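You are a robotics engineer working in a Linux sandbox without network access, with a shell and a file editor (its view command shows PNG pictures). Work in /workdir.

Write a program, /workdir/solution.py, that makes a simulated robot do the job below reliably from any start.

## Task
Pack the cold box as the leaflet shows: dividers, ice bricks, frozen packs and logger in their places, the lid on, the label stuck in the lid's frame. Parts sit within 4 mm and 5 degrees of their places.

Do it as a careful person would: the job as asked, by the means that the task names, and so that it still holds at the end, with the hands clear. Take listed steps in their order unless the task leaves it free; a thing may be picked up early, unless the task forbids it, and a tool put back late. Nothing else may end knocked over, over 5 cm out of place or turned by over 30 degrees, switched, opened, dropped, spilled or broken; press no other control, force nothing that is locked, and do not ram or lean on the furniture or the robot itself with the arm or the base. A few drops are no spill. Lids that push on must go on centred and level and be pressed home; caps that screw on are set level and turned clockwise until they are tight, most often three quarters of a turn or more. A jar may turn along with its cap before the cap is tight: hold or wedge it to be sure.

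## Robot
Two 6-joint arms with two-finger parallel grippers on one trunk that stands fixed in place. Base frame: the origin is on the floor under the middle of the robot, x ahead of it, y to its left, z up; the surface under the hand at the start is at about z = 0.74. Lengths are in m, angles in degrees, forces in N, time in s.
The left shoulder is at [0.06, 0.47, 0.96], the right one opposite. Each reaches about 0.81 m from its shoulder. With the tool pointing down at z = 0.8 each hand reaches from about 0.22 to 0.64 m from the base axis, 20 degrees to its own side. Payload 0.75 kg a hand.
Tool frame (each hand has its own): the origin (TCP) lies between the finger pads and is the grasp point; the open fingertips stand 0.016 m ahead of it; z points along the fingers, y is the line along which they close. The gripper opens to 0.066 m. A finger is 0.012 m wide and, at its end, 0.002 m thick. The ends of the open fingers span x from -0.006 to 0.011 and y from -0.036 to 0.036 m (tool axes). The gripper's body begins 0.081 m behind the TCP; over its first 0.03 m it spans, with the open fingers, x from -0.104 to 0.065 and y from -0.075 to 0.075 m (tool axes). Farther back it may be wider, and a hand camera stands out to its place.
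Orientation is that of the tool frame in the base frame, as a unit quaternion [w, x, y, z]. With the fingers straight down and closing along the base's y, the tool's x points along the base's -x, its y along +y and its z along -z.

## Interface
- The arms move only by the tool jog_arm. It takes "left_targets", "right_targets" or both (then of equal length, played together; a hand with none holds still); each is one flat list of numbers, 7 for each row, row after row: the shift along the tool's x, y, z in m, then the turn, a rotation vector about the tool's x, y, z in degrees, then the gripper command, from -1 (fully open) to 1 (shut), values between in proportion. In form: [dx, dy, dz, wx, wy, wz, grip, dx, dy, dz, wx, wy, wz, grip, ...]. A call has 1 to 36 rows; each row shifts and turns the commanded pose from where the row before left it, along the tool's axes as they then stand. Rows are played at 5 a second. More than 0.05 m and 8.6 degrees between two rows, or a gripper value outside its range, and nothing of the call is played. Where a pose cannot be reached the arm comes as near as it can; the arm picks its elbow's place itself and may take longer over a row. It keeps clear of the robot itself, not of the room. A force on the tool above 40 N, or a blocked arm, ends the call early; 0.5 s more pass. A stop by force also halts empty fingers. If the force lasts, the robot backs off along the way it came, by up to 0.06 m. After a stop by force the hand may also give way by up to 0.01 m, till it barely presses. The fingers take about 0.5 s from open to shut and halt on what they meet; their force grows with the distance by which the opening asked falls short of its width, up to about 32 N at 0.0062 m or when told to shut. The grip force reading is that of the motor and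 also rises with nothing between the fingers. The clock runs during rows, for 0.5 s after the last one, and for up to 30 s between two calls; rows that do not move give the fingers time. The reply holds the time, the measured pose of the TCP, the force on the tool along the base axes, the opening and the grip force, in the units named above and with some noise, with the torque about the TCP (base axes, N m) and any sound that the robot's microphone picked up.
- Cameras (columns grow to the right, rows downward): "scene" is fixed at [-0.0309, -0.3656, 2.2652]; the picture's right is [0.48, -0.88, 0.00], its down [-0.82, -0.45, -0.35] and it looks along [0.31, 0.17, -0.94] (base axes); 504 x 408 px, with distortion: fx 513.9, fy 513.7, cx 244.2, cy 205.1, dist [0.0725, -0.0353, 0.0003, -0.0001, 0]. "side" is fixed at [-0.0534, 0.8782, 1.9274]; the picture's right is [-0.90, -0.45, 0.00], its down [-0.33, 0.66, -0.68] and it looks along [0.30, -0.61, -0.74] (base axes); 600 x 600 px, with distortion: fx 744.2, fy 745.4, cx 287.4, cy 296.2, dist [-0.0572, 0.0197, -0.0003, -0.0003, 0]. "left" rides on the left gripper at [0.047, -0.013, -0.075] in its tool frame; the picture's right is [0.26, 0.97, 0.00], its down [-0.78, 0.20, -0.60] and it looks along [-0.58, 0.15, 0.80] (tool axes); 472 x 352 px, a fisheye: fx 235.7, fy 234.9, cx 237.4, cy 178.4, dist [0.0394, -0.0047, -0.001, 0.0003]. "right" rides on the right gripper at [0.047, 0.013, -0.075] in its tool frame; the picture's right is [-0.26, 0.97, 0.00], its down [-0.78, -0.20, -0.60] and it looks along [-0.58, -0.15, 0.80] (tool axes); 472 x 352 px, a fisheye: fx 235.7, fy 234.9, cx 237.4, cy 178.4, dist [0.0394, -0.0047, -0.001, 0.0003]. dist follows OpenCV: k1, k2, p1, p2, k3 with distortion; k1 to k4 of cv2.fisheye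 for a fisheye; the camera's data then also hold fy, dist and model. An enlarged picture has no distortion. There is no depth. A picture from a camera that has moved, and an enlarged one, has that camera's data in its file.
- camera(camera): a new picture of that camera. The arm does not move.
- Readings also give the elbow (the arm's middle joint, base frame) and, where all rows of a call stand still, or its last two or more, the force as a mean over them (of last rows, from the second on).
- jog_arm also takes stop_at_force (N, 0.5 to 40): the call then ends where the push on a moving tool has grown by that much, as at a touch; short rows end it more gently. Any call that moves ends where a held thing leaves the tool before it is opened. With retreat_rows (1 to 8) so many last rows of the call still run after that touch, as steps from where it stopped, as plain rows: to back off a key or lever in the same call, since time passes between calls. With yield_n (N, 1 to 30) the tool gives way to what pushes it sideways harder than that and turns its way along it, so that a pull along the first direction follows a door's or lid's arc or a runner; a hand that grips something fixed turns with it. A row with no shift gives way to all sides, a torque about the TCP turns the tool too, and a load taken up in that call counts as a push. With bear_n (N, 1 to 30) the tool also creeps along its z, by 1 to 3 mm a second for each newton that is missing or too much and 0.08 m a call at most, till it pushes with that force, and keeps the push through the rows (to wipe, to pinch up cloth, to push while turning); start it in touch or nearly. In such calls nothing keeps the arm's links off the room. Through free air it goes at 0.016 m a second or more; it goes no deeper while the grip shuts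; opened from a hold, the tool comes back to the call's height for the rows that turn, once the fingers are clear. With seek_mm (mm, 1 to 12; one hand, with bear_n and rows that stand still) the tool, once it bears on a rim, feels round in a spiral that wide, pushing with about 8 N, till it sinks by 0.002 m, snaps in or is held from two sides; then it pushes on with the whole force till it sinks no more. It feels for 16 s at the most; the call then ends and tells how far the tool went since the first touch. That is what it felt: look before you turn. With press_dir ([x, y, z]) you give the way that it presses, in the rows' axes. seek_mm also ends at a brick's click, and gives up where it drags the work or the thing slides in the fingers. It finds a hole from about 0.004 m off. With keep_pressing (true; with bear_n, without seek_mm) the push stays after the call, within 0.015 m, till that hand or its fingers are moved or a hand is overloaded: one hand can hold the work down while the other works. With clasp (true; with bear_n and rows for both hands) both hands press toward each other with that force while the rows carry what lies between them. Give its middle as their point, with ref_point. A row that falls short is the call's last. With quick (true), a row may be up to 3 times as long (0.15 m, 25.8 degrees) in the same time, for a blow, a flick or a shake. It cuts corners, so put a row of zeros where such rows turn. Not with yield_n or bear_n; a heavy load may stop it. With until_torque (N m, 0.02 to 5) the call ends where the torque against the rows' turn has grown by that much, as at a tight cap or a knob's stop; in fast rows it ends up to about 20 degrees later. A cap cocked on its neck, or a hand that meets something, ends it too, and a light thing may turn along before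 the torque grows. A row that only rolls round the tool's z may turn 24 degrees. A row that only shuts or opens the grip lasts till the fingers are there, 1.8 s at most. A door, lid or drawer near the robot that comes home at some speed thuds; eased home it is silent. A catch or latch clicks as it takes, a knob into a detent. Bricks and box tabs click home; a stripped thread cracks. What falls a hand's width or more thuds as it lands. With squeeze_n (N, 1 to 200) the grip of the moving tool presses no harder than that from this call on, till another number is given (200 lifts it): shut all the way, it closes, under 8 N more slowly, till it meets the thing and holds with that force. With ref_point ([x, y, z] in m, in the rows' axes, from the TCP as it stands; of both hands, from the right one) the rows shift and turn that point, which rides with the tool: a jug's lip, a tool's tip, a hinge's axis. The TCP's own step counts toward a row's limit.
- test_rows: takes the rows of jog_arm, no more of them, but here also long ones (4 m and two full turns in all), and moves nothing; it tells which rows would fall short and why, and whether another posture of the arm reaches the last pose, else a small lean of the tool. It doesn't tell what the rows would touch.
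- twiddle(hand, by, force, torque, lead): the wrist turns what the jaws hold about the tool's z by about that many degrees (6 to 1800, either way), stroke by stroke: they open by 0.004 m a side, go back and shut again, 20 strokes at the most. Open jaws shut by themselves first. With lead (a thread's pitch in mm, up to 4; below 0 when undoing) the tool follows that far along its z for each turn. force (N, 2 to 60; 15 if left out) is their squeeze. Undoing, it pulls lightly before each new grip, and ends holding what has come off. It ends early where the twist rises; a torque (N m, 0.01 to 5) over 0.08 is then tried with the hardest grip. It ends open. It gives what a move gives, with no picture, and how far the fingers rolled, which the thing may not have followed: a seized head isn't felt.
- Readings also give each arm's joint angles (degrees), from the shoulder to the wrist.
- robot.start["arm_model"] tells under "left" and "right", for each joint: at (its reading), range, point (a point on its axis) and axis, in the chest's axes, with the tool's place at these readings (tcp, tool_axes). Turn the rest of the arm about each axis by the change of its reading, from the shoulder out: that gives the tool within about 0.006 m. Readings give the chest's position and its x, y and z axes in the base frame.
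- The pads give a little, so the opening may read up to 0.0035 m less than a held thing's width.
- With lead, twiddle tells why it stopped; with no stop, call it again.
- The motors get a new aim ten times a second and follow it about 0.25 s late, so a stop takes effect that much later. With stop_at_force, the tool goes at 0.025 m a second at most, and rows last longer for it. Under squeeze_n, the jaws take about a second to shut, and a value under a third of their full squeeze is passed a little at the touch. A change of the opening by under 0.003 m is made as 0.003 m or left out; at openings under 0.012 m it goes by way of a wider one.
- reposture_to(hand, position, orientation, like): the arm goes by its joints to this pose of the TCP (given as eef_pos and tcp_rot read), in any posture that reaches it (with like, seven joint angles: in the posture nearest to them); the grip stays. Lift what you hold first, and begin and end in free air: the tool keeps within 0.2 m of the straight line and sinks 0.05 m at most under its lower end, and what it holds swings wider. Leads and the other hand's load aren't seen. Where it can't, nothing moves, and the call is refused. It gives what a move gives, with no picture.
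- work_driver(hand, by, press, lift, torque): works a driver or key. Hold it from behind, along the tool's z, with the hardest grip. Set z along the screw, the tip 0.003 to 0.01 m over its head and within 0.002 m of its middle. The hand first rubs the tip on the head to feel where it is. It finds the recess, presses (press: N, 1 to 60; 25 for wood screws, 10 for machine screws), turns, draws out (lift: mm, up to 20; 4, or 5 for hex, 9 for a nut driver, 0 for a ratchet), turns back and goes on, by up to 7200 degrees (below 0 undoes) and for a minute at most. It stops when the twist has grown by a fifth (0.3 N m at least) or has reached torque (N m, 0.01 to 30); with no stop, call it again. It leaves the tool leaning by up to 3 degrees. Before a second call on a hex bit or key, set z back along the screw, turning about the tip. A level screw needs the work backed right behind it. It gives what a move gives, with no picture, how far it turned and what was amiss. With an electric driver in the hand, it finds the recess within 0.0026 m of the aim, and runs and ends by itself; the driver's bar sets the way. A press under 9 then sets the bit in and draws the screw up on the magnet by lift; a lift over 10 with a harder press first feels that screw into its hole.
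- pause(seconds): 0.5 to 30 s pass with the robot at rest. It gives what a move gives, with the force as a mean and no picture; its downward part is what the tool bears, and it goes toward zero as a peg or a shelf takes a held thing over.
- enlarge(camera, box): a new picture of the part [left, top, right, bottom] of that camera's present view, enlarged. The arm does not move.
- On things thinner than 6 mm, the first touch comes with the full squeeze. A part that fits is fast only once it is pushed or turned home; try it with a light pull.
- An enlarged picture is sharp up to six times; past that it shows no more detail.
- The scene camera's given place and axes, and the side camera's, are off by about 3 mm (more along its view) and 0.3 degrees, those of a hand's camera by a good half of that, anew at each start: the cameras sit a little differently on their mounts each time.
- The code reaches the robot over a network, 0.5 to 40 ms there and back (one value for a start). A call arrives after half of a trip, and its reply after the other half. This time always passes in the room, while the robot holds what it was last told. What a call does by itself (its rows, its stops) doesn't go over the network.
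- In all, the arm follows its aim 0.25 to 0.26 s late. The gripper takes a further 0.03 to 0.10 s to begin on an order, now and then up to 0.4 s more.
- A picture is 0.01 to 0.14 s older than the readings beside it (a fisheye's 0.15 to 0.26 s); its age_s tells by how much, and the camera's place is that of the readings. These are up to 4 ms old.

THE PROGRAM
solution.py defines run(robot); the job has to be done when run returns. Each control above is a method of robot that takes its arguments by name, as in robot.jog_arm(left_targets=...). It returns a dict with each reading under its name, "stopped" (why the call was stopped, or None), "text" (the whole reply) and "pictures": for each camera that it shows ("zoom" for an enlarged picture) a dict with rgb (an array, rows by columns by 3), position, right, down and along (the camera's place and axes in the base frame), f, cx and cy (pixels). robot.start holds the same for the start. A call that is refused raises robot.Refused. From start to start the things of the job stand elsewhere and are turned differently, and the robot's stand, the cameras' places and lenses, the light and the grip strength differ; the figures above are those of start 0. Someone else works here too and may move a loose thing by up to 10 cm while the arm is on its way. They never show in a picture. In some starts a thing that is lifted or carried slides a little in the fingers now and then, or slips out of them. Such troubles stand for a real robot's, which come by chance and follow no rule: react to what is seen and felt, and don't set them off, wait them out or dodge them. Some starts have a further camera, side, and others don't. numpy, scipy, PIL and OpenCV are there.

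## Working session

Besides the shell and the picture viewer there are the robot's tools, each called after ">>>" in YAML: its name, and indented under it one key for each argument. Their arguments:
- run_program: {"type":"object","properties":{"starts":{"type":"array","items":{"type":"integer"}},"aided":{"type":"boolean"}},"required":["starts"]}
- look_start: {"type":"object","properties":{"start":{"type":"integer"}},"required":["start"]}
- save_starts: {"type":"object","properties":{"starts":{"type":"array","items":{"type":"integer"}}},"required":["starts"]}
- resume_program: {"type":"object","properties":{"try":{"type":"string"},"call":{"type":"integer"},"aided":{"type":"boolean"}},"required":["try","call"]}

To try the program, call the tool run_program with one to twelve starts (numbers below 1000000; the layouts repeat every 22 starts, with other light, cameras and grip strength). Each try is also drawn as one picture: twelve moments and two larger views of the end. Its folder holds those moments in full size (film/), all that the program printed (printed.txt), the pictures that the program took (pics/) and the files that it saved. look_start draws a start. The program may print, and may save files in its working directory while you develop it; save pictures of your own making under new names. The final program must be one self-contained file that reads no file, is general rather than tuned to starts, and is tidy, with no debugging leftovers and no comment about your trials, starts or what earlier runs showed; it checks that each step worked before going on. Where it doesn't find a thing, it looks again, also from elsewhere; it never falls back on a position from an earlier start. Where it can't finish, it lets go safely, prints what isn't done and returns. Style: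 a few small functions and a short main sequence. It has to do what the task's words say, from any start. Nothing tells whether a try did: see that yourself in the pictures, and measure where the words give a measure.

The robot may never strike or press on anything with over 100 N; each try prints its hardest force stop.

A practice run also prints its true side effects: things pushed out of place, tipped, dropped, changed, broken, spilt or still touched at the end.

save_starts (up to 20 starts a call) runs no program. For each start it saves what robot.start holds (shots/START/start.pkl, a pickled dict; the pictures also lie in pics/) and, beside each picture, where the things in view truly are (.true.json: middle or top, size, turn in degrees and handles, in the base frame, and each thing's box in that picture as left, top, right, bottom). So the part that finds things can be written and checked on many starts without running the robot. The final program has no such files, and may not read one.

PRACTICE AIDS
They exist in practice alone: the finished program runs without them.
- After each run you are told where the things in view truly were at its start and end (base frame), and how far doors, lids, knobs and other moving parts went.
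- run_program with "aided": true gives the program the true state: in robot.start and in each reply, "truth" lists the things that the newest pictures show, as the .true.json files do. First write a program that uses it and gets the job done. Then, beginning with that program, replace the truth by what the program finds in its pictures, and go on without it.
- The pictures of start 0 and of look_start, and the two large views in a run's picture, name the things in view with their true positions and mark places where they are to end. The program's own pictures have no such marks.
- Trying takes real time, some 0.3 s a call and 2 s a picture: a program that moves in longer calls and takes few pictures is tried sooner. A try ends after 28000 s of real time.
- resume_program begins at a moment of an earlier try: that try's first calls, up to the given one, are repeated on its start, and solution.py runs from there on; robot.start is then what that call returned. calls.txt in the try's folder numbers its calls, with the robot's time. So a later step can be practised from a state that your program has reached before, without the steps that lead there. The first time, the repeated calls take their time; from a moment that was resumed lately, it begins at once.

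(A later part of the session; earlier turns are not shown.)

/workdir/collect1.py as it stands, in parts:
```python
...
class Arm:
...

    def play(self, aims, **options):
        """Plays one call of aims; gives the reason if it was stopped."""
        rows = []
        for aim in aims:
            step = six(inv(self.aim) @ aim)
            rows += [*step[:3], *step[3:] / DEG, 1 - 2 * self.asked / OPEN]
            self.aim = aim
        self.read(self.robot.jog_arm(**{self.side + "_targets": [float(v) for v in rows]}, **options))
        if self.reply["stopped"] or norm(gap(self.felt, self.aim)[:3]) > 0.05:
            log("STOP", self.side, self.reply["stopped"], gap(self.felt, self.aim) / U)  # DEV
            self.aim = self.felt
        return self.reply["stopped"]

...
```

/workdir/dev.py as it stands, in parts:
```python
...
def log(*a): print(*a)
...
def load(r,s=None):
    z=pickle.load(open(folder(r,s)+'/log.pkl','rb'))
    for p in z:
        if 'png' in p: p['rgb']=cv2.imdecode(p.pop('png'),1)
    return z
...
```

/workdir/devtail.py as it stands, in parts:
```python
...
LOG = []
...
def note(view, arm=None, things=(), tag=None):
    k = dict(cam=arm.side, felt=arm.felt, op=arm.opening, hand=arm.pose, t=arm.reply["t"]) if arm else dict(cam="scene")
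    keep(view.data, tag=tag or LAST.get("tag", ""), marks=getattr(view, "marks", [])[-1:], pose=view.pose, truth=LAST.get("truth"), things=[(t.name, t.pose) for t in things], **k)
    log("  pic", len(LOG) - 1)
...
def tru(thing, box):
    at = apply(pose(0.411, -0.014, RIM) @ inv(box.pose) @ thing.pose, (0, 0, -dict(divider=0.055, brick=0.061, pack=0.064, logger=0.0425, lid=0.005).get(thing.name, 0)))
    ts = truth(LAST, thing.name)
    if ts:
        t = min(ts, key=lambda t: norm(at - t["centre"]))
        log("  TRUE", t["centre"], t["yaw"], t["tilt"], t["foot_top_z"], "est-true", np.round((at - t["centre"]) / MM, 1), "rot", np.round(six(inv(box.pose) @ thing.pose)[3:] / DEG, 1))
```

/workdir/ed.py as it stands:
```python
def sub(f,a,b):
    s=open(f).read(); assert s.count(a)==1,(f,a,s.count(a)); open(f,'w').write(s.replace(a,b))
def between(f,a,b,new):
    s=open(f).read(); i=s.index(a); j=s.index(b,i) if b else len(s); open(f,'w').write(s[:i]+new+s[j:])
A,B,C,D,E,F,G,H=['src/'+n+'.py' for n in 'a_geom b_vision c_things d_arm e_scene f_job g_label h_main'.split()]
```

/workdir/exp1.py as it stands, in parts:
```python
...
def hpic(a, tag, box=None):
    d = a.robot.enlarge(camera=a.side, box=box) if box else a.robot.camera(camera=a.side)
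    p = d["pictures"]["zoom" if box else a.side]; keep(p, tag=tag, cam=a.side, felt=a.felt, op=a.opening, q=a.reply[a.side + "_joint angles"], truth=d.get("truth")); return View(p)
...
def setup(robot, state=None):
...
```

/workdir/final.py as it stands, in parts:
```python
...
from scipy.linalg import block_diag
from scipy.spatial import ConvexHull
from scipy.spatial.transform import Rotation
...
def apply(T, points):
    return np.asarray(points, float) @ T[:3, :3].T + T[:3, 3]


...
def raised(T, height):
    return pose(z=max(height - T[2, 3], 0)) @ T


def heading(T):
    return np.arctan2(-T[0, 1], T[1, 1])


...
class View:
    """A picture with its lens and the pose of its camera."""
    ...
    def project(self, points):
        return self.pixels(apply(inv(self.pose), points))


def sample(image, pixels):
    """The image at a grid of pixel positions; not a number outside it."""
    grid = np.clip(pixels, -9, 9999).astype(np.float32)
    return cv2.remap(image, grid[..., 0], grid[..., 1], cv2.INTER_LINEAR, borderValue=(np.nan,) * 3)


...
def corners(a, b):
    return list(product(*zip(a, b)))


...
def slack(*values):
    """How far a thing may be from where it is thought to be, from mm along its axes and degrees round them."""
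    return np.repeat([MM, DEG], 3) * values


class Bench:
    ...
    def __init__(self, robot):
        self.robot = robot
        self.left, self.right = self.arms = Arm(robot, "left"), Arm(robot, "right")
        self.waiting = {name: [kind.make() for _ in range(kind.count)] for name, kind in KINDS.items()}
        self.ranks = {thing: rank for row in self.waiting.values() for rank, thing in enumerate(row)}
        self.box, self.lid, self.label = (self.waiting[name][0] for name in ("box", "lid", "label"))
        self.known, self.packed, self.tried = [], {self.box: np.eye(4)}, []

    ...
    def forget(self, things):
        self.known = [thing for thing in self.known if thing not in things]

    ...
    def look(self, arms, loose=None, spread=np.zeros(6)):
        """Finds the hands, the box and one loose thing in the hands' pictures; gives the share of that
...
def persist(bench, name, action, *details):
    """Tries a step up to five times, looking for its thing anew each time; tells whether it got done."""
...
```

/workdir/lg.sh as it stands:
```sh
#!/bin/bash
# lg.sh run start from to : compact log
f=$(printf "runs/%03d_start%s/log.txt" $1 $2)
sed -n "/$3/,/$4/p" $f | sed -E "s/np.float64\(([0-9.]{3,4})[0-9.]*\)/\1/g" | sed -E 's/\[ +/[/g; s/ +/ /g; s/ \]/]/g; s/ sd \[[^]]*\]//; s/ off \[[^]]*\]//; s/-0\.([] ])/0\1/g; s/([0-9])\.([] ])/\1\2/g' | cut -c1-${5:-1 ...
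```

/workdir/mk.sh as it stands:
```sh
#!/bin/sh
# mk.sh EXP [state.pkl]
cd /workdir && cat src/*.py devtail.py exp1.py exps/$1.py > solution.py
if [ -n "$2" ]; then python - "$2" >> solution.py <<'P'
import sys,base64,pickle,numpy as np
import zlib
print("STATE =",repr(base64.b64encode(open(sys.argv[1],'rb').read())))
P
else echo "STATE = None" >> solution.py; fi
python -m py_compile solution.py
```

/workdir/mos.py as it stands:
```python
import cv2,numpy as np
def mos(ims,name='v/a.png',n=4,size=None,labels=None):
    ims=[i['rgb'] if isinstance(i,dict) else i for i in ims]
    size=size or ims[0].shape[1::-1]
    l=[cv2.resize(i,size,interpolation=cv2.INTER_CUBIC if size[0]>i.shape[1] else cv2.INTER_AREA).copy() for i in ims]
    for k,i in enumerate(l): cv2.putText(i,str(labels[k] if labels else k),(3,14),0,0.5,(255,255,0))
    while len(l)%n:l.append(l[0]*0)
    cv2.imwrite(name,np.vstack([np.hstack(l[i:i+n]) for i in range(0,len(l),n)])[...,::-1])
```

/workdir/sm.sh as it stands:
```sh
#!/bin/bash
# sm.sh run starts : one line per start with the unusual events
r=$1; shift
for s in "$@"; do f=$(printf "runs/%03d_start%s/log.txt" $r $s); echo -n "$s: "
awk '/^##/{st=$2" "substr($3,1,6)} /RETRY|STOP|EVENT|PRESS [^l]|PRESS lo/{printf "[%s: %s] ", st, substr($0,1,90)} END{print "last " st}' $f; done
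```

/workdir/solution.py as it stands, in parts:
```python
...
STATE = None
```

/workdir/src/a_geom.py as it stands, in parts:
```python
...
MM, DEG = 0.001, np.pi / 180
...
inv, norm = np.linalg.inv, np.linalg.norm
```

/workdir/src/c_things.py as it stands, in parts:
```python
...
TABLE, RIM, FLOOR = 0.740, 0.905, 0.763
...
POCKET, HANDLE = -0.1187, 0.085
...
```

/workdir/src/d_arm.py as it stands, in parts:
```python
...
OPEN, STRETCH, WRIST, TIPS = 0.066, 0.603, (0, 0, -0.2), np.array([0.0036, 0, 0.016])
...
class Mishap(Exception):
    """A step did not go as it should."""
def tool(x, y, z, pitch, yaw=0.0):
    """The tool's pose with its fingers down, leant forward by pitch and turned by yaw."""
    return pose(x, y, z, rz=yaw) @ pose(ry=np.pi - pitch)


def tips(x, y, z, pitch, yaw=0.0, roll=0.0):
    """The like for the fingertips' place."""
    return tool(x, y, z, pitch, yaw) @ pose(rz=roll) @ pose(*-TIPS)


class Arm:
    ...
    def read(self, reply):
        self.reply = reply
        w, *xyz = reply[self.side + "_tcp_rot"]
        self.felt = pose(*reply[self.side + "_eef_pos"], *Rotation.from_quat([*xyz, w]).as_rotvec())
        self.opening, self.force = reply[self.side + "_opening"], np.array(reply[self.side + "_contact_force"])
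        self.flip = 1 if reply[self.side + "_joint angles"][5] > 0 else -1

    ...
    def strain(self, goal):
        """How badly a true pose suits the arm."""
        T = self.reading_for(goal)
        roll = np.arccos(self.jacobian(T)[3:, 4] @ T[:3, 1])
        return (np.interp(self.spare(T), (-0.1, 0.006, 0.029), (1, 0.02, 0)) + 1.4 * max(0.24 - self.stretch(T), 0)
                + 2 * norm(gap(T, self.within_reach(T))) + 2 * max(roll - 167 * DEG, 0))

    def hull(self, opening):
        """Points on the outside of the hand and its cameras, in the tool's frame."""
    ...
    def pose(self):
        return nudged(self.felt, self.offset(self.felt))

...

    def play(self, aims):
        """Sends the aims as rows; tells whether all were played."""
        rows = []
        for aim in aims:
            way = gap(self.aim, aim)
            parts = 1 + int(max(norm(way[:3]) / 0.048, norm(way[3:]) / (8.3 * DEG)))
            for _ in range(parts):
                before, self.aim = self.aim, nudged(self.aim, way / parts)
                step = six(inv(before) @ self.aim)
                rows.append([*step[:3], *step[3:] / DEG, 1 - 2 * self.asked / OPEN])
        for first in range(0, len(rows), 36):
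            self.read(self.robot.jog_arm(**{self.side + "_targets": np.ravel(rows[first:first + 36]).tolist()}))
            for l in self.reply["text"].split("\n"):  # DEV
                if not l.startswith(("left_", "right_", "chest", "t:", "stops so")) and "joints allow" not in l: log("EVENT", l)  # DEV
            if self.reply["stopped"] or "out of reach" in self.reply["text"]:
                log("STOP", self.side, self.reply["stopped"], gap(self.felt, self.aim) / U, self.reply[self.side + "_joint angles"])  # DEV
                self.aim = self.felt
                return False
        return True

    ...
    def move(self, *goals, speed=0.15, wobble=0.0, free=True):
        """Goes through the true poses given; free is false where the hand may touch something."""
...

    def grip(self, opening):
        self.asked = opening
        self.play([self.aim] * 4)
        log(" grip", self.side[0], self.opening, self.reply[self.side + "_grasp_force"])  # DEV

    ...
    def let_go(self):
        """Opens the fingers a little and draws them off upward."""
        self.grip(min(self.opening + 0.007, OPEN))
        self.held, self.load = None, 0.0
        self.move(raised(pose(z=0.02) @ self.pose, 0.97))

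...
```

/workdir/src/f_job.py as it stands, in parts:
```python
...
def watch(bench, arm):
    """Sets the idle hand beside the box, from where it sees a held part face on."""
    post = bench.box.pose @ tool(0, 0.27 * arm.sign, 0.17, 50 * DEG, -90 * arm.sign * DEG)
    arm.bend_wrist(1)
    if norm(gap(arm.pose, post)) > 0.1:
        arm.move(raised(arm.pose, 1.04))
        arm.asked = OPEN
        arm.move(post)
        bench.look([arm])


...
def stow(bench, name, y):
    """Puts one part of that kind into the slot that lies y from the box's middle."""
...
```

```bash
cd /workdir && grep "SAVE pack0" runs/036_start53/log.txt; awk '$2>770 && $2<810' runs/036_start53/calls.txt | tr '\n' ';'; echo; ./sm.sh 37 53 57 35 40 60 66 | sed 's/\[label.*//' | cut -c1-400; python - <<'E'
exec(open('dev.py').read())
import json
for s in (9,18,0,13):
    for t in json.load(open(f'/workdir/shots/{s}/pics/000_scene.true.json'))['things']:
        if not any(k in t['name'] for k in ('card divider','brick','portion')): print(s,{k:v for k,v in t.items() if k!='box'})
z=load(36,53)
print([(i,p['cam'],p['tag']) for i,p in enumerate(z) if i>122][:8])
ims=[]
for i in (122,125,126,127):
    v=View(z[i]); o=np.nan_to_num(v.log@(1,0,-1)); print(i,np.percentile(o,[50,90,99,99.9]))
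    ims+=[z[i]['rgb'],np.repeat(np.uint8(np.clip(o*120+30,0,255))[...,None],3,2)]
mos(ims,'v/a.png',n=4,size=(400,320))
E
```

```text
SAVE pack0 767.0
356 777.0 s jog_arm;357 777.0 s camera;358 784.7 s jog_arm;359 784.7 s camera;360 786.4 s jog_arm;361 787.9 s jog_arm;362 789.4 s jog_arm;363 791.5 s jog_arm;364 791.5 s enlarge;365 791.6 s enlarge;366 792.9 s jog_arm;367 793.8 s jog_arm;368 795.4 s jog_arm;369 796.9 s jog_arm;370 802.6 s jog_arm;371 807.4 s jog_arm;372 807.4 s enlarge;373 808.2 s enlarge;374 808.2 s enlarge;375 809.0 s enlarge;
53: 
57: 
35: 
40: [logger -0.119: EVENT right hand out of reach, approached as far as the arm can: row 5 (row 5: the arm is ] [logger -0.119: STOP right None [-197.53    67.465   19.461    1.471   -0.889  -24.451] [26.6, 53.5, 0.0, ] [lid 0: EVENT the lid is not where it was] [lid fetch: EVENT drag] [lid fetch: EVENT drag] [lid fetch: EVENT drag] [lid fetch: EVENT drag] [lid fetch: EVENT drag] [lid fetch: EVENT
60: [lid fetch: EVENT drag] 
66: 
9 {'name': 'temperature logger', 'centre': [0.544, -0.303, 0.782], 'size': [0.018, 0.046, 0.085], 'yaw': -92.0, 'tilt': 0, 'foot_top_z': [0.74, 0.825]}
9 {'name': 'cold box lid', 'centre': [0.651, -0.015, 0.765], 'size': [0.318, 0.2, 0.05], 'yaw': -90.0, 'tilt': 0, 'foot_top_z': [0.74, 0.79]}
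9 {'name': 'shipping label', 'centre': [0.554, -0.413, 0.815], 'size': [0.076, 0.114, 0.0], 'yaw': -125.0, 'tilt': 0, 'foot_top_z': [0.814, 0.816]}
18 {'name': 'temperature logger', 'centre': [0.603, -0.202, 0.782], 'size': [0.018, 0.046, 0.085], 'yaw': -65.0, 'tilt': 0, 'foot_top_z': [0.74, 0.825]}
18 {'name': 'cold box lid', 'centre': [0.645, 0.019, 0.765], 'size': [0.318, 0.2, 0.05], 'yaw': -92.0, 'tilt': 0, 'foot_top_z': [0.74, 0.79]}
18 {'name': 'shipping label', 'centre': [0.549, -0.344, 0.815], 'size': [0.076, 0.114, 0.0], 'yaw': -100.0, 'tilt': 0, 'foot_top_z': [0.814, 0.816]}
0 {'name': 'temperature logger', 'centre': [0.597, -0.278, 0.782], 'size': [0.018, 0.046, 0.085], 'yaw': -83.0, 'tilt': 0, 'foot_top_z': [0.74, 0.825]}
0 {'name': 'cold box lid', 'centre': [0.655, -0.019, 0.765], 'size': [0.318, 0.2, 0.05], 'yaw': -86.0, 'tilt': 0, 'foot_top_z': [0.74, 0.79]}
0 {'name': 'shipping label', 'centre': [0.566, -0.388, 0.815], 'size': [0.076, 0.114, 0.0], 'yaw': -84.0, 'tilt': 0, 'foot_top_z': [0.814, 0.816]}
13 {'name': 'temperature logger', 'centre': [0.571, -0.231, 0.782], 'size': [0.018, 0.046, 0.085], 'yaw': -78.0, 'tilt': 0, 'foot_top_z': [0.74, 0.825]}
13 {'name': 'cold box lid', 'centre': [0.656, 0.02, 0.765], 'size': [0.318, 0.2, 0.05], 'yaw': -91.0, 'tilt': 0, 'foot_top_z': [0.74, 0.79]}
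13 {'name': 'shipping label', 'centre': [0.611, -0.358, 0.815], 'size': [0.076, 0.114, 0.0], 'yaw': -81.0, 'tilt': 0, 'foot_top_z': [0.814, 0.816]}
[(123, 'scene', 'mishap'), (124, 'side', 'mishap'), (125, 'scene', 'logger'), (126, 'scene', 'logger'), (127, 'scene', 'logger'), (128, 'scene', 'mishap'), (129, 'side', 'mishap'), (130, 'scene', 'logger')]
122 [0.04  0.085 1.389 1.482]
125 [0.086 0.151 1.429 1.524]
126 [-0.017  0.087  1.446  1.498]
127 [0.089 0.12  0.156 0.224]
```

View /workdir/v/a.png

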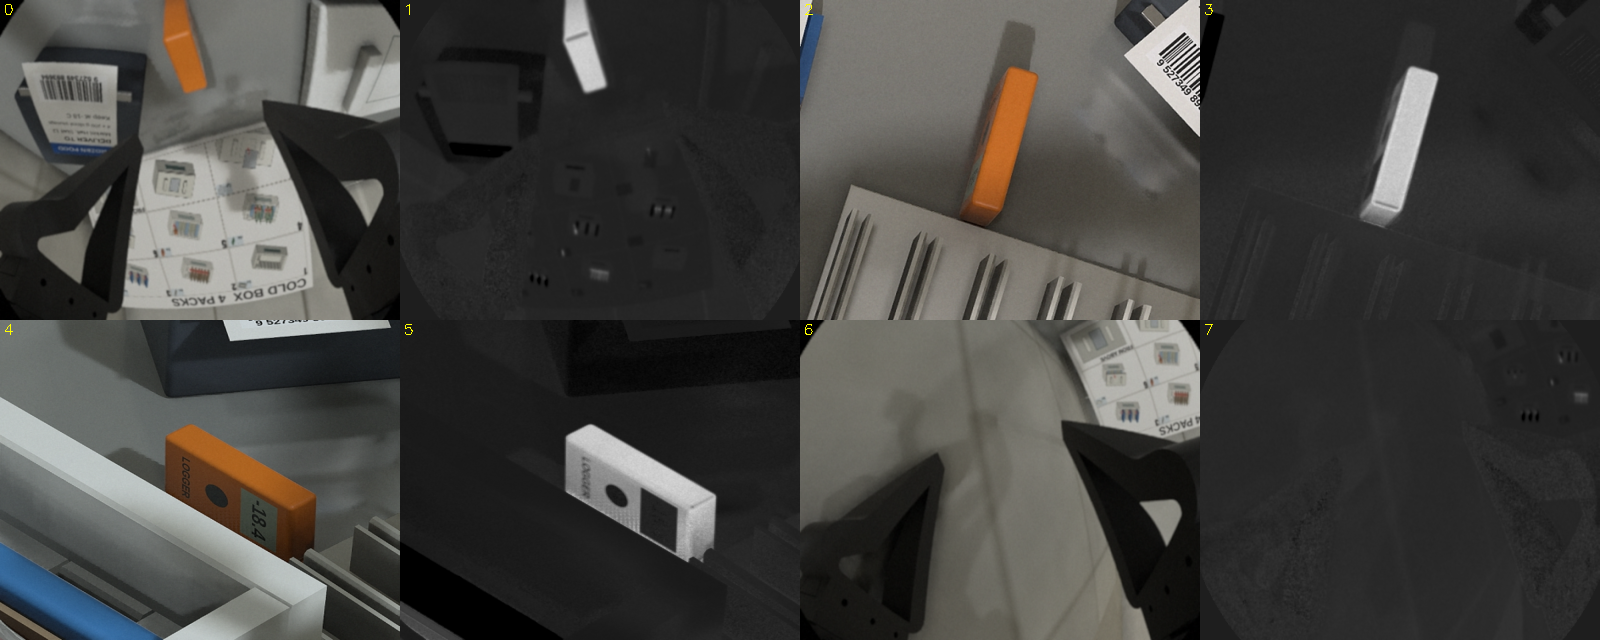

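```bash
cd /workdir && python - <<'E'
from ed import *
sub(E,'''        arm.asked = OPEN
        arm.move(raised(arm.pose, 1.02), tool(*middle[:2], 1.03 + 0.4 * half, 45 * DEG, np.arctan2(y, x)) @ pose(z=0.03))
''','''        over, arm.asked = tool(*middle[:2], 0.97 + 0.3 * half, 0, np.arctan2(y, x)), OPEN
        arm.move(raised(arm.pose, 1.0), over @ pose(x=0.4 * (over[2, 3] - middle[2])))
''')
sub(E,'''self.box, self.lid, self.label = (self.waiting[name][0] for name in ("box", "lid", "label"))''',
'''self.box, self.lid, self.logger, self.label = (self.waiting[name][0] for name in ("box", "lid", "logger", "label"))''')
sub(A,"from scipy.spatial import","from scipy.optimize import least_squares\nfrom scipy.spatial import")
sub(D,"    def play(self, aims):","    def play(self, aims, **options):")
sub(D,"np.ravel(rows[first:first + 36]).tolist()}))","np.ravel(rows[first:first + 36]).tolist()}, **options))")
sub(D,'''    def grip(self, opening):
        self.asked = opening
        self.play([self.aim] * 4)''','''    def grip(self, opening, **options):
        self.asked = opening
        self.play([self.aim] * 4, **options)''')
open('src/f_logger.py','w').write('''

# ---------------------------------------------------------------- a logger that has fallen over

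def sight_logger(bench):
    """Finds from its orange silhouette in two pictures how the logger stands or lies."""
    logger, half = bench.logger, np.array([0.023, 0.009, 0.0425])
    stood, ways = apply(logger.pose, (0, 0, -2 * half[2])), [(np.cos(a), np.sin(a)) for a in np.arange(0, 360, 10) * DEG]
    best, shapes = np.r_[stood[:2], TABLE + 0.02, 0, 0, 0], []

    def misfit(unknowns):
        points = apply(pose(*unknowns), corners(MM - half, half - MM))
        widths = [((view.project(points) @ np.transpose(ways)).max(0) - extent) * pixel for view, _, extent, pixel in shapes[-2:]]
        return np.r_[np.ravel(widths), points[:, 2].min() - MM - TABLE] / MM

    for show, reach in (bench.close_up, 0.25), (bench.close_up, 0.1), (bench.from_above, 0):
        view = show(best[:3], reach)
        orange = np.uint8(np.nan_to_num(view.log @ (1, 0, -1)) > 0.8)
        patches = cv2.findContours(orange, cv2.RETR_EXTERNAL, cv2.CHAIN_APPROX_SIMPLE)[0]
        if not patches:
            raise Mishap("no logger is to be seen")
        extent = (max(patches, key=cv2.contourArea)[:, 0] @ np.transpose(ways)).max(0) + 0.5
        shapes.append((view, np.float32(orange), extent, norm(view.pose[:3, 3] - best[:3]) / view.data["f"]))
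        starts = [np.r_[best[:3], turn] for turn in Rotation.random(12, 0).as_rotvec()]
        best = min((least_squares(misfit, start, x_scale=slack(1, 1, 1, 2, 2, 2), max_nfev=30) for start in starts), key=lambda found: found.cost).x
        note(view, None, [], "fallen"); log("  blob", np.round(best / U, 1), round(np.sqrt(np.mean(misfit(best) ** 2)), 2))  # DEV

    def likeness(T):
        """The display is near the top, and the foot is near where the logger stood."""
        display = apply(T, [[(0, half[1], -0.022)]])
        signs = [0.5 - sample(orange, view.project(display))[0, 0] for view, orange, *_ in shapes if view.pose[:3, 2] @ T[:3, 1] < -0.2]
        return np.nansum(signs) - norm(apply(T, (0, 0, -2 * half[2])) - stood)

    logger.pose = max((pose(*best) @ pose(0, 0, 0, *flip) @ pose(z=half[2]) for flip in np.pi * np.eye(4, 3)), key=likeness)
    tru(logger, bench.box)  # DEV


def stand_up(bench):
    """Takes the fallen logger lightly by its top and swings it upright about its lowest edge."""
    log("EVENT stand up")  # DEV
    logger, arm = bench.logger, bench.right
    turn = min((0, 90 * DEG), key=lambda turn: abs((logger.pose @ pose(rz=turn))[2, 1]))
    turn += np.pi * ((logger.pose @ pose(rz=turn))[2, 0] > 0)
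    depth, width = abs(apply(pose(rz=turn), (0.023, 0.009, 0)))[:2]

    def hand(share, roll, pitch, back=0.0):
        """The hand's pose after that share of the swing."""
        edge = logger.pose @ pose(rz=turn) @ pose(depth, z=-0.085)
        top = edge @ pose(ry=share * np.arctan2(edge[2, 0], edge[2, 2])) @ pose(-depth, z=0.074 - 0.003 * share)
        return tips(*top[:3, 3], pitch, heading(edge) + roll) @ pose(z=0.006 - back)

    def cost(*where):
        room = bench.room(apply(hand(*where), arm.hull(2 * width + 0.02)), logger)
        return arm.strain(hand(*where)) + np.interp(min(room.values(), default=1), (-0.03, 0.01), (1, 0)) + 0.02 * abs(where[2])

    plans = [[(share, roll, min(np.arange(-35, 36, 5) * DEG, key=partial(cost, share, roll))) for share in (0, 1)] for roll in (0, np.pi)]
    start, end = min(plans, key=lambda plan: cost(*plan[0]) + cost(*plan[1]))
    log("  plan", round(turn / DEG), np.divide([start, end], DEG)[:, 1:].tolist(), cost(*start), cost(*end))  # DEV
    arm.asked = OPEN
    arm.move(raised(hand(*start, 0.06), 0.97), hand(*start, 0.06))
    bench.known.append(logger)
    bench.look([arm], logger, slack(1.5, 1.5, 1.5, 2, 2, 2))
    bench.forget([logger])
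    arm.asked = min(2 * width + 0.022, OPEN)
    arm.move(hand(*start, 0.03), hand(*start), speed=0.03, free=False)
    arm.grip(0, squeeze_n=SQUEEZE)
    arm.move(*[hand(*where) for where in np.linspace(start, end, 7)[1:]], speed=0.025, free=False)
    arm.grip(arm.opening + 0.004, squeeze_n=200)
    arm.let_go()


SQUEEZE = 4


def stow_logger(bench):
    """Puts the logger into its pocket; one that has fallen over is first stood up again."""
    if bench.tried:
        sight_logger(bench)
        if abs(bench.logger.pose[2, 2]) < 0.98:
            stand_up(bench)
    stow(bench, "logger", POCKET)
''')
E
cat > exps/fall.py <<'E'
def main(robot):
    g = setup(robot, STATE)
    persist(g, "logger", stow_logger)
E
./mk.sh fall runs/036_start53/pack0.pkl; awk '$2>764 && $2<770' runs/036_start53/calls.txt | tr '\n' ';'
```

```text
352 765.5 s jog_arm;353 767.0 s jog_arm;354 767.0 s camera;355 767.5 s camera;
```

>>> resume_program:
  try: "036_start53"
  call: 355
  aided: true

```text
start 53: the program ran to its end; ended at 913 s after 84 calls; force stops 1, the hardest at 40 N; side effects: none; picture: runs/038_start53/film.png
truly, at the start (base frame, m): card divider middle [0.364, -0.231, 0.799], turned -94.0 degrees; card divider middle [0.361, -0.27, 0.799], turned -94.0 degrees; card divider middle [0.358, -0.31, 0.799], turned -94.0 degrees; card divider middle [0.355, -0.35, 0.799], turned -94.0 degrees; card divider middle [0.353, -0.39, 0.799], turned -94.0 degrees; card divider middle [0.35, -0.43, 0.799], turned -94.0 degrees; ice brick middle [0.608, 0.327, 0.805], turned -105.0 degrees; ice brick middle [0.593, 0.271, 0.805], turned -105.0 degrees; ice brick middle [0.579, 0.214, 0.805], turned -105.0 degrees; frozen portion pack middle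 [0.354, 0.426, 0.808], turned -80.0 degrees; frozen portion pack middle [0.362, 0.362, 0.808], turned -80.0 degrees; frozen portion pack middle [0.369, 0.299, 0.808], turned -80.0 degrees; frozen portion pack middle [0.376, 0.235, 0.808], turned -80.0 degrees; temperature logger middle [0.544, -0.303, 0.782], turned -92.0 degrees; cold box lid middle [0.651, -0.015, 0.765], turned -90.0 degrees; shipping label middle [0.554, -0.413, 0.815], turned -125.0 degrees
truly, at the end (base frame, m): card divider middle [0.411, 0.095, 0.818], turned -90.0 degrees; card divider middle [0.412, 0.057, 0.818], turned -90.0 degrees; card divider middle [0.41, 0.018, 0.818], turned -90.0 degrees; card divider middle [0.412, -0.011, 0.818], turned -90.0 degrees; card divider middle [0.41, -0.05, 0.818], turned -90.0 degrees; card divider middle [0.409, -0.087, 0.818], turned -90.0 degrees; ice brick middle [0.409, 0.108, 0.824], turned -90.0 degrees; ice brick middle [0.413, 0.004, 0.824], turned -90.0 degrees; ice brick middle [0.411, -0.103, 0.824], turned -90.0 degrees; frozen portion pack middle [0.41, 0.078, 0.827], turned -86.0 degrees; frozen portion pack middle [0.41, 0.039, 0.827], turned -85.0 degrees; frozen portion pack middle [0.41, -0.028, 0.827], turned -86.0 degrees; frozen portion pack middle [0.408, -0.069, 0.827], turned -87.0 degrees; temperature logger middle [0.548, -0.311, 0.749], turned 95.0 degrees; cold box lid middle [0.651, -0.015, 0.765], turned -90.0 degrees; shipping label middle [0.554, -0.413, 0.815], turned -125.0 degrees
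Trouble: the logger slipped out
Trouble: no logger is to be seen
Trouble: the right arm was stopped
Trouble: the right arm was stopped
Trouble: the right arm was stopped
Trouble: the right arm was stopped
```

```bash
cd /workdir && ./lg.sh 38 53 "##" "ZZZ" 210 | grep -v "^ T {\|^ loc" | head -70; python - <<'E'
exec(open('dev.py').read())
show(38,53,[2,3,4,5,6,7,8,9],n=4,size=(450,360),marks=False)
E
```

```text
## logger -0.119
 plan -0.075 right 0 [25 0 -0.075 0 0 0.049]
 mv l 771.6 [0.404 0.075 1.04] miss [0.1 0.3 0.1 -0.1 -0.2 0.4] F [-4.5 5.5 -4.7] 0.0322
 mv l 777.4 [0.405 0.255 1.077] miss [-1.3 0.8 2 -0.7 -0.1 -0.1] F [-8.8 1 -2.4] 0.0661
 see l 0.74 None box [405.6 -15.7 -0.3] bo0.74/550 li0.80/322 di0.52/43 br0.97/39 br0.93/41 pa0.73/48 pa0.56/36 pa0.81/60 pa0.90/65 la0.99/78 # 0
 mv r 785.0 [0.538 -0.303 0.888] miss [2.1 -1 -0.8 0.6 0.2 -0.3] F [3 0.7 2.9] 0.0658
 see r 0.78 [-0.2 -0.8 -0.1 0.7 0 0.5] box [405.6 -15.7 -0.3] li0.60/70 lo0.78/46 la1.00/95 # 1
 TRUE [0.544, -0.303, 0.782] -92.0 0 [0.74, 0.825] est-true [2 3.2 0.4] rot [0.7 0 -1.7]
 mv r 786.7 [0.536 -0.301 0.855] miss [0.6 1.8 -0.3 0.3 0 0.2] F [2.3 -0.2 4.4] 0.0399
 mv r 788.2 [0.536 -0.301 0.826] miss [0.8 1.7 0.6 0.2 0.1 0.2] F [2 0.9 3.7] 0.0399
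 grip r 0.0171 33.0
 in hand [-1.02 0 -0.276 0 0.255 0]
EVENT stopped in row 6 (right hand): the held thing left the tool; the commanded pose is now the measured one
STOP right stopped in row 6 (right hand): the held thing left the tool; the commanded pose is now the measured one [2.298 4.027 17.652 0.514 -0.944 0.817] [22.2, 21.8, 0.0, 98.2, -14.5, 37.1, 39.4]
EVENT the logger slipped out # 2 # 3
 grip l 0.0661 0.0
 mv l 794.2 [0.402 0.254 1.1] miss [-3 -0.7 1.3 -0.4 0.2 -0.5] F [0.3 -1.8 -5.5] 0.0661
 grip r 0.0059 0.1
 mv r 797.0 [0.536 -0.304 0.965] miss [-1.3 -1.8 -4.6 -0.1 0.3 -0.6] F [0.3 -0.5 -6.2] 0.0059
 mv l 802.8 [0.151 0.17 1.03] miss [0.8 -0.2 -0.4 0.3 -1.6 0.4] F [2.1 6.8 -2.3] 0.0661
 mv r 807.5 [0.15 -0.172 1.029] miss [0.3 -2.3 -0.6 -0.5 -1.2 0.1] F [2.3 -7.7 -3.2] 0.0059 # 4
 blob [475.2 -249 758.6 92 50.2 36.6] 0.49 # 5
 blob [475.1 -249.1 758.5 92.4 50 36.8] 0.52
 mv r 811.4 [0.399 -0.287 0.969] miss [-1.8 1.5 -0.8 0.4 0.2 0.3] F [-8.9 -3.8 -3.2] 0.0661 # 6
 blob [476.1 -249.1 753.2 92 48.9 40.2] 1.3
 TRUE [0.48, -0.25, 0.751] -21.0 88 [0.74, 0.762] est-true [2.6 2.9 2.2] rot [-72.1 -38.5 46.8]
EVENT stand up
 plan 90 [[0.0, 35.0], [0.0, 0.0]] 0.012217304763960336 4.410528886080447e-17
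 mv r 820.9 [0.482 -0.25 0.816] miss [0.9 2.3 -2.3 0.2 0.2 0.3] F [2.4 0.9 3.7] 0.0661
 see r 0.51 [-1.2 0.5 1.1 0.2 -1.6 0] box [405.6 -15.7 -0.3] bo0.23/9 li0.76/92 lo0.51/26 # 7
 TRUE [0.48, -0.25, 0.751] -21.0 88 [0.74, 0.762] est-true [1.6 3.7 1.8] rot [-71.4 -39.7 47.9]
 mv r 824.6 [0.452 -0.232 0.769] miss [1 1.1 0.2 -0.1 -0.2 -0.1] F [3.3 0.1 3] 0.0661
 grip r 0.0458 4.0
 mv r 833.9 [0.513 -0.274 0.811] miss [-0.3 -1.1 -6.1 -0.3 0.8 -0.3] F [13.8 4.1 -4.9] 0.0458
EVENT heard: thud
 grip r 0.05 0.0
 grip r 0.057 0.0
 mv r 838.9 [0.512 -0.275 0.967] miss [0.1 -0.7 -3.2 -0.2 0.6 -0.1] F [-2.4 -0.7 -5.7] 0.057
## logger -0.119
 mv r 848.4 [0.151 -0.171 1.029] miss [0.7 -1.1 -0.5 -0.3 -1.3 -0.1] F [1.9 -7.9 -2.7] 0.057
survey logger [513.6 -305.7 825 0 0 30.7] [0.182] [12] # 8
EVENT not seen logger
survey logger [564.3 -314.4 825 0 0 4.8] [0.258] [17] # 9
EVENT not seen logger
 mv r 854.2 [0.423 -0.397 1.066] miss [-1.2 1.8 -2.6 0.6 0.4 0.2] F [-10.4 -0.9 -6.2] 0.0658
 mv r 856.7 [0.435 -0.352 0.997] miss [0.9 0.8 -0.2 0.1 0.2 0] F [1.6 0.4 4] 0.0658
survey logger [512 -327.1 825 0 0 -67.2] [0.167] [11] # 10
EVENT not seen logger
EVENT no logger is to be seen # 11 # 12
 grip l 0.0661 0.1
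 mv l 859.0 [0.149 0.167 1.049] miss [0.4 -0.6 -1.7 0.5 -0.7 0.5] F [0 0.2 -5.4] 0.0661
 grip r 0.0658 0.1
 mv r 861.3 [0.433 -0.351 1.014] miss [-1 0.8 -1.9 0.1 0.7 0] F [-0.3 0.7 -5.7] 0.0658
 mv r 865.2 [0.151 -0.172 1.028] miss [1.2 -1.7 -2 -0.6 -1.2 -0.2] F [3.1 -7.2 -3.5] 0.0658 # 13
 blob [542.3 -309 756.1 -80.3 70 -63.9] 0.44 # 14
 blob [542.2 -309.4 755.6 70.3 80.2 66.5] 0.49
 mv r 869.7 [0.459 -0.334 0.968] miss [-1.5 2.6 -2.3 0.2 0.5 -0.1] F [-10.4 -3 -2.3] 0.0658 # 15
 blob [544.7 -311.3 746.8 -63.2 -69.4 75.6] 1.1
 TRUE [0.548, -0.311, 0.749] 95.0 90 [0.74, 0.758] est-true [3.6 2.1 -2.2] rot [-75.6 68.5 -62.9]
EVENT stand up
 plan 90 [[180.0, 0.0], [180.0, 0.0]] 7.246561213628131e-18 1.5625975036120737e-17
 mv r 881.6 [0.573 -0.304 0.811] miss [0.2 4.4 -3.5 0 0.4 0.5] F [1.7 1.8 3.6] 0.0658
 see r 0.97 [-2.1 -2 -1.2 2.4 -0.2 1.4] box [405.6 -15.7 -0.3] li0.98/56 la0.88/15 lo0.97/64 # 16
 TRUE [0.548, -0.311, 0.749] 95.0 90 [0.74, 0.758] est-true [2.3 3.9 -1.9] rot [-72.8 67.4 -62.9]
EVENT stopped in row 15 (right hand): the force on the tool passed its limit at 40 N (the readings are from after the stop); the commanded pose is now the measured one
STOP right stopped in row 15 (right hand): the force on the tool passed its limit at 40 N (the readings are from after the stop); the commanded pose is now the measured one [-11.316 -15.659 -31.638 -0.799 3.492
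EVENT the right arm was stopped # 17 # 18
 grip l 0.0661 0.1
 mv l 887.5 [0.149 0.165 1.069] miss [0.4 -0.5 -3.1 0.5 -0.3 0.4] F [-0.5 0.8 -5.5] 0.0661
 grip r 0.0658 0.0
```

View /workdir/v/a.png

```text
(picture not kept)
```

```bash
cd /workdir && awk '$2>819 && $2<840' runs/038_start53/calls.txt | tr '\n' ';'; ./lg.sh 38 53 "##" "ZZZ" 250 | grep -v "^ T {\|^ loc" | tail -n +71 | grep -v "^ mv l\|^ grip l" | head -8; cat > exps/piv.py <<'E'
def main(robot):
    now = robot.start
    g = setup(robot, STATE)
    for a in g.arms: a.read(now); a.aim = a.felt
    a = g.right; a.asked = OPEN
    home = a.pose
    def tell(tag):
        hpic(a, tag); t = [t for t in LOG[-1]["truth"] if "logger" in t["name"]]
        log("   ", tag, a.opening, a.reply["right_grasp_force"], t and (t[0]["centre"], t[0]["tilt"], t[0]["foot_top_z"]))
    for sq in (2.5, 1.5, 1):
        a.grip(0, squeeze_n=sq); tell("grip")
        for z in (0.025, 0.05):
            a.move(pose(z=z) @ home, speed=0.03, free=False); tell("up")
        a.move(home, speed=0.03, free=False)
        a.grip(0.06, squeeze_n=200); tell("down")
E
./mk.sh piv runs/036_start53/pack0.pkl
```

```text
377 819.5 s jog_arm;378 820.9 s jog_arm;379 820.9 s camera;380 824.6 s jog_arm;381 827.6 s jog_arm;382 833.9 s jog_arm;383 835.2 s jog_arm;384 836.8 s jog_arm;385 838.9 s jog_arm; mv r 891.4 [0.579 -0.292 0.968] miss [-1.1 -0.8 -1.9 0.2 0.4 -0.3] F [-15.5 -4.9 -5.9] 0.0658
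EVENT right hand out of reach, approached as far as the arm can: row 7 (row 7: joint 6 at its end (1 is at the shoulder); short by 0.005 m and 2.0 degrees)
STOP right None [-406.601 108.493 19.616 -54.728 -6.895 153.656] [20.4, 36.9, 0.0, 46.5, -0.3, 95.4, -175.1]
EVENT right hand out of reach, approached as far as the arm can: row 8 (row 8: joint 6 at its end (1 is at the shoulder); short by 0.006 m and 3.0 degrees)
STOP right None [-404.901 105.893 11.316 -56.013 -6.492 152.865] [20.9, 36.0, 0.0, 46.5, -0.8, 95.3, -174.8]
EVENT right hand out of reach, approached as far as the arm can: row 11 (row 11: joint 6 at its end (1 is at the shoulder); short by 0.004 m and 2.0 degrees)
STOP right None [-405.213 105.552 13.227 -55.559 -7.191 153.027] [20.8, 36.3, 0.0, 46.3, -0.4, 95.5, -175.0]
EVENT the right arm was stopped # 19 # 20
```

>>> resume_program:
  try: "038_start53"
  call: 380
  aided: true

```text
start 53: the program ran to its end; ended at 867 s after 27 calls; force stops 0; side effects: cb logger on the floor; picture: runs/039_start53/film.png
truly, at the start (base frame, m): card divider middle [0.364, -0.231, 0.799], turned -94.0 degrees; card divider middle [0.361, -0.27, 0.799], turned -94.0 degrees; card divider middle [0.358, -0.31, 0.799], turned -94.0 degrees; card divider middle [0.355, -0.35, 0.799], turned -94.0 degrees; card divider middle [0.353, -0.39, 0.799], turned -94.0 degrees; card divider middle [0.35, -0.43, 0.799], turned -94.0 degrees; ice brick middle [0.608, 0.327, 0.805], turned -105.0 degrees; ice brick middle [0.593, 0.271, 0.805], turned -105.0 degrees; ice brick middle [0.579, 0.214, 0.805], turned -105.0 degrees; frozen portion pack middle [0.354, 0.426, 0.808], turned -80.0 degrees; frozen portion pack middle [0.362, 0.362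, 0.808], turned -80.0 degrees; frozen portion pack middle [0.369, 0.299, 0.808], turned -80.0 degrees; frozen portion pack middle [0.376, 0.235, 0.808], turned -80.0 degrees; temperature logger middle [0.544, -0.303, 0.782], turned -92.0 degrees; cold box lid middle [0.651, -0.015, 0.765], turned -90.0 degrees; shipping label middle [0.554, -0.413, 0.815], turned -125.0 degrees
truly, at the end (base frame, m): card divider middle [0.411, 0.095, 0.818], turned -90.0 degrees; card divider middle [0.412, 0.057, 0.818], turned -90.0 degrees; card divider middle [0.41, 0.018, 0.818], turned -90.0 degrees; card divider middle [0.412, -0.011, 0.818], turned -90.0 degrees; card divider middle [0.41, -0.05, 0.818], turned -90.0 degrees; card divider middle [0.409, -0.087, 0.818], turned -90.0 degrees; ice brick middle [0.409, 0.108, 0.824], turned -90.0 degrees; ice brick middle [0.413, 0.004, 0.824], turned -90.0 degrees; ice brick middle [0.411, -0.103, 0.824], turned -90.0 degrees; frozen portion pack middle [0.41, 0.078, 0.827], turned -86.0 degrees; frozen portion pack middle [0.41, 0.039, 0.827], turned -85.0 degrees; frozen portion pack middle [0.41, -0.028, 0.827], turned -86.0 degrees; frozen portion pack middle [0.408, -0.069, 0.827], turned -87.0 degrees; temperature logger middle [0.035, -0.295, 0.009], turned -162.0 degrees; cold box lid middle [0.651, -0.015, 0.765], turned -90.0 degrees; shipping label middle [0.554, -0.413, 0.815], turned -125.0 degrees
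```

```bash
cd /workdir && sed -E 's/ +/ /g' runs/039_start53/log.txt | cut -c1-150
```

```text
 grip r 0.0 8.1
 grip 0.0 8.1 ([0.035, -0.295, 0.009], 90, [0.0, 0.018])
 mv r 832.0 [ 0.451 -0.229 0.805] miss [-5.4 0.5 -8.5 -0.3 1.4 -0.1] F [-1. -1.4 -5.7] 0.0
 up 0.0 7.3 ([0.035, -0.295, 0.009], 90, [0.0, 0.018])
 mv r 834.4 [ 0.452 -0.229 0.829] miss [-4.3 0.4 -8.8 -0.4 1.6 0. ] F [-0.9 -0.3 -6.6] 0.0
 up 0.0 7.8 ([0.035, -0.295, 0.009], 90, [0.0, 0.018])
 mv r 837.1 [ 0.453 -0.229 0.78 ] miss [-3.8 0.9 -7.6 -0.3 1.2 -0. ] F [ 0.4 -0.9 3.2] 0.0
 grip r 0.0598 0.1
 down 0.0598 0.1 ([0.035, -0.295, 0.009], 90, [0.0, 0.018])
 grip r 0.0 6.7
 grip 0.0 6.7 ([0.035, -0.295, 0.009], 90, [0.0, 0.018])
 mv r 846.2 [ 0.451 -0.229 0.805] miss [-5.4 0.4 -8.4 -0.4 1.6 0.2] F [ 0.6 -0.2 -5.5] 0.0
 up 0.0 6.6 ([0.035, -0.295, 0.009], 90, [0.0, 0.018])
 mv r 848.5 [ 0.452 -0.229 0.829] miss [-4.2 0.6 -9. -0.3 1.6 0.2] F [-1.1 -0.7 -5.8] 0.0
 up 0.0 6.2 ([0.035, -0.295, 0.009], 90, [0.0, 0.018])
 mv r 851.1 [ 0.454 -0.228 0.782] miss [-3.1 1.7 -6.2 -0.1 0.8 0.1] F [3.4 0.4 2.7] 0.0
 grip r 0.0595 0.0
 down 0.0595 0.0 ([0.035, -0.295, 0.009], 90, [0.0, 0.018])
 grip r 0.0 11.7
 grip 0.0 11.7 ([0.035, -0.295, 0.009], 90, [0.0, 0.018])
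 mv r 860.1 [ 0.452 -0.228 0.805] miss [-5. 1.2 -8.3 -0.3 1.5 0.2] F [-0.4 0.4 -5.8] 0.0
 up 0.0 11.4 ([0.035, -0.295, 0.009], 90, [0.0, 0.018])
 mv r 862.5 [ 0.453 -0.229 0.83 ] miss [-4.1 0.9 -8.5 -0.4 1.6 0.3] F [-1.4 -0.5 -5.7] 0.0
 up 0.0 10.9 ([0.035, -0.295, 0.009], 90, [0.0, 0.018])
 mv r 865.3 [ 0.453 -0.227 0.781] miss [-3.6 2.1 -7. 0. 0.9 0.1] F [3.6 0.4 3.3] 0.0
 grip r 0.0598 0.1
 down 0.0598 0.1 ([0.035, -0.295, 0.009], 90, [0.0, 0.018])
```

```bash
cd /workdir && ls runs/039_start53 runs/039_start53/film runs/039_start53/pics | head -50; head -5 runs/039_start53/calls.txt; tail -30 runs/039_start53/calls.txt | head -8
```

```text
runs/039_start53:
calls.txt
film
film.png
jl.pkl
log.pkl
log.txt
pics
printed.txt
solution.py

runs/039_start53/film:
00_767s.png
01_767s.png
02_808s.png
03_808s.png
04_808s.png
05_808s.png
06_851s.png
07_851s.png
08_851s.png
09_851s.png
10_867s.png
11_867s.png

runs/039_start53/pics:
434_right.json
434_right.png
436_right.json
436_right.png
438_right.json
438_right.png
441_right.json
441_right.png
443_right.json
443_right.png
445_right.json
445_right.png
447_right.json
447_right.png
451_right.json
451_right.png
453_right.json
453_right.png
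455_right.json
455_right.png
457_right.json
457_right.png
460_right.json
460_right.png
1 3.3 s jog_arm
2 6.4 s jog_arm
3 6.4 s enlarge
4 8.1 s enlarge
5 8.3 s enlarge
378 820.7 s jog_arm
379 820.7 s camera
380 824.4 s jog_arm
381 829.8 s jog_arm
382 829.9 s camera
383 832.0 s jog_arm
384 832.0 s camera
385 834.4 s jog_arm
```

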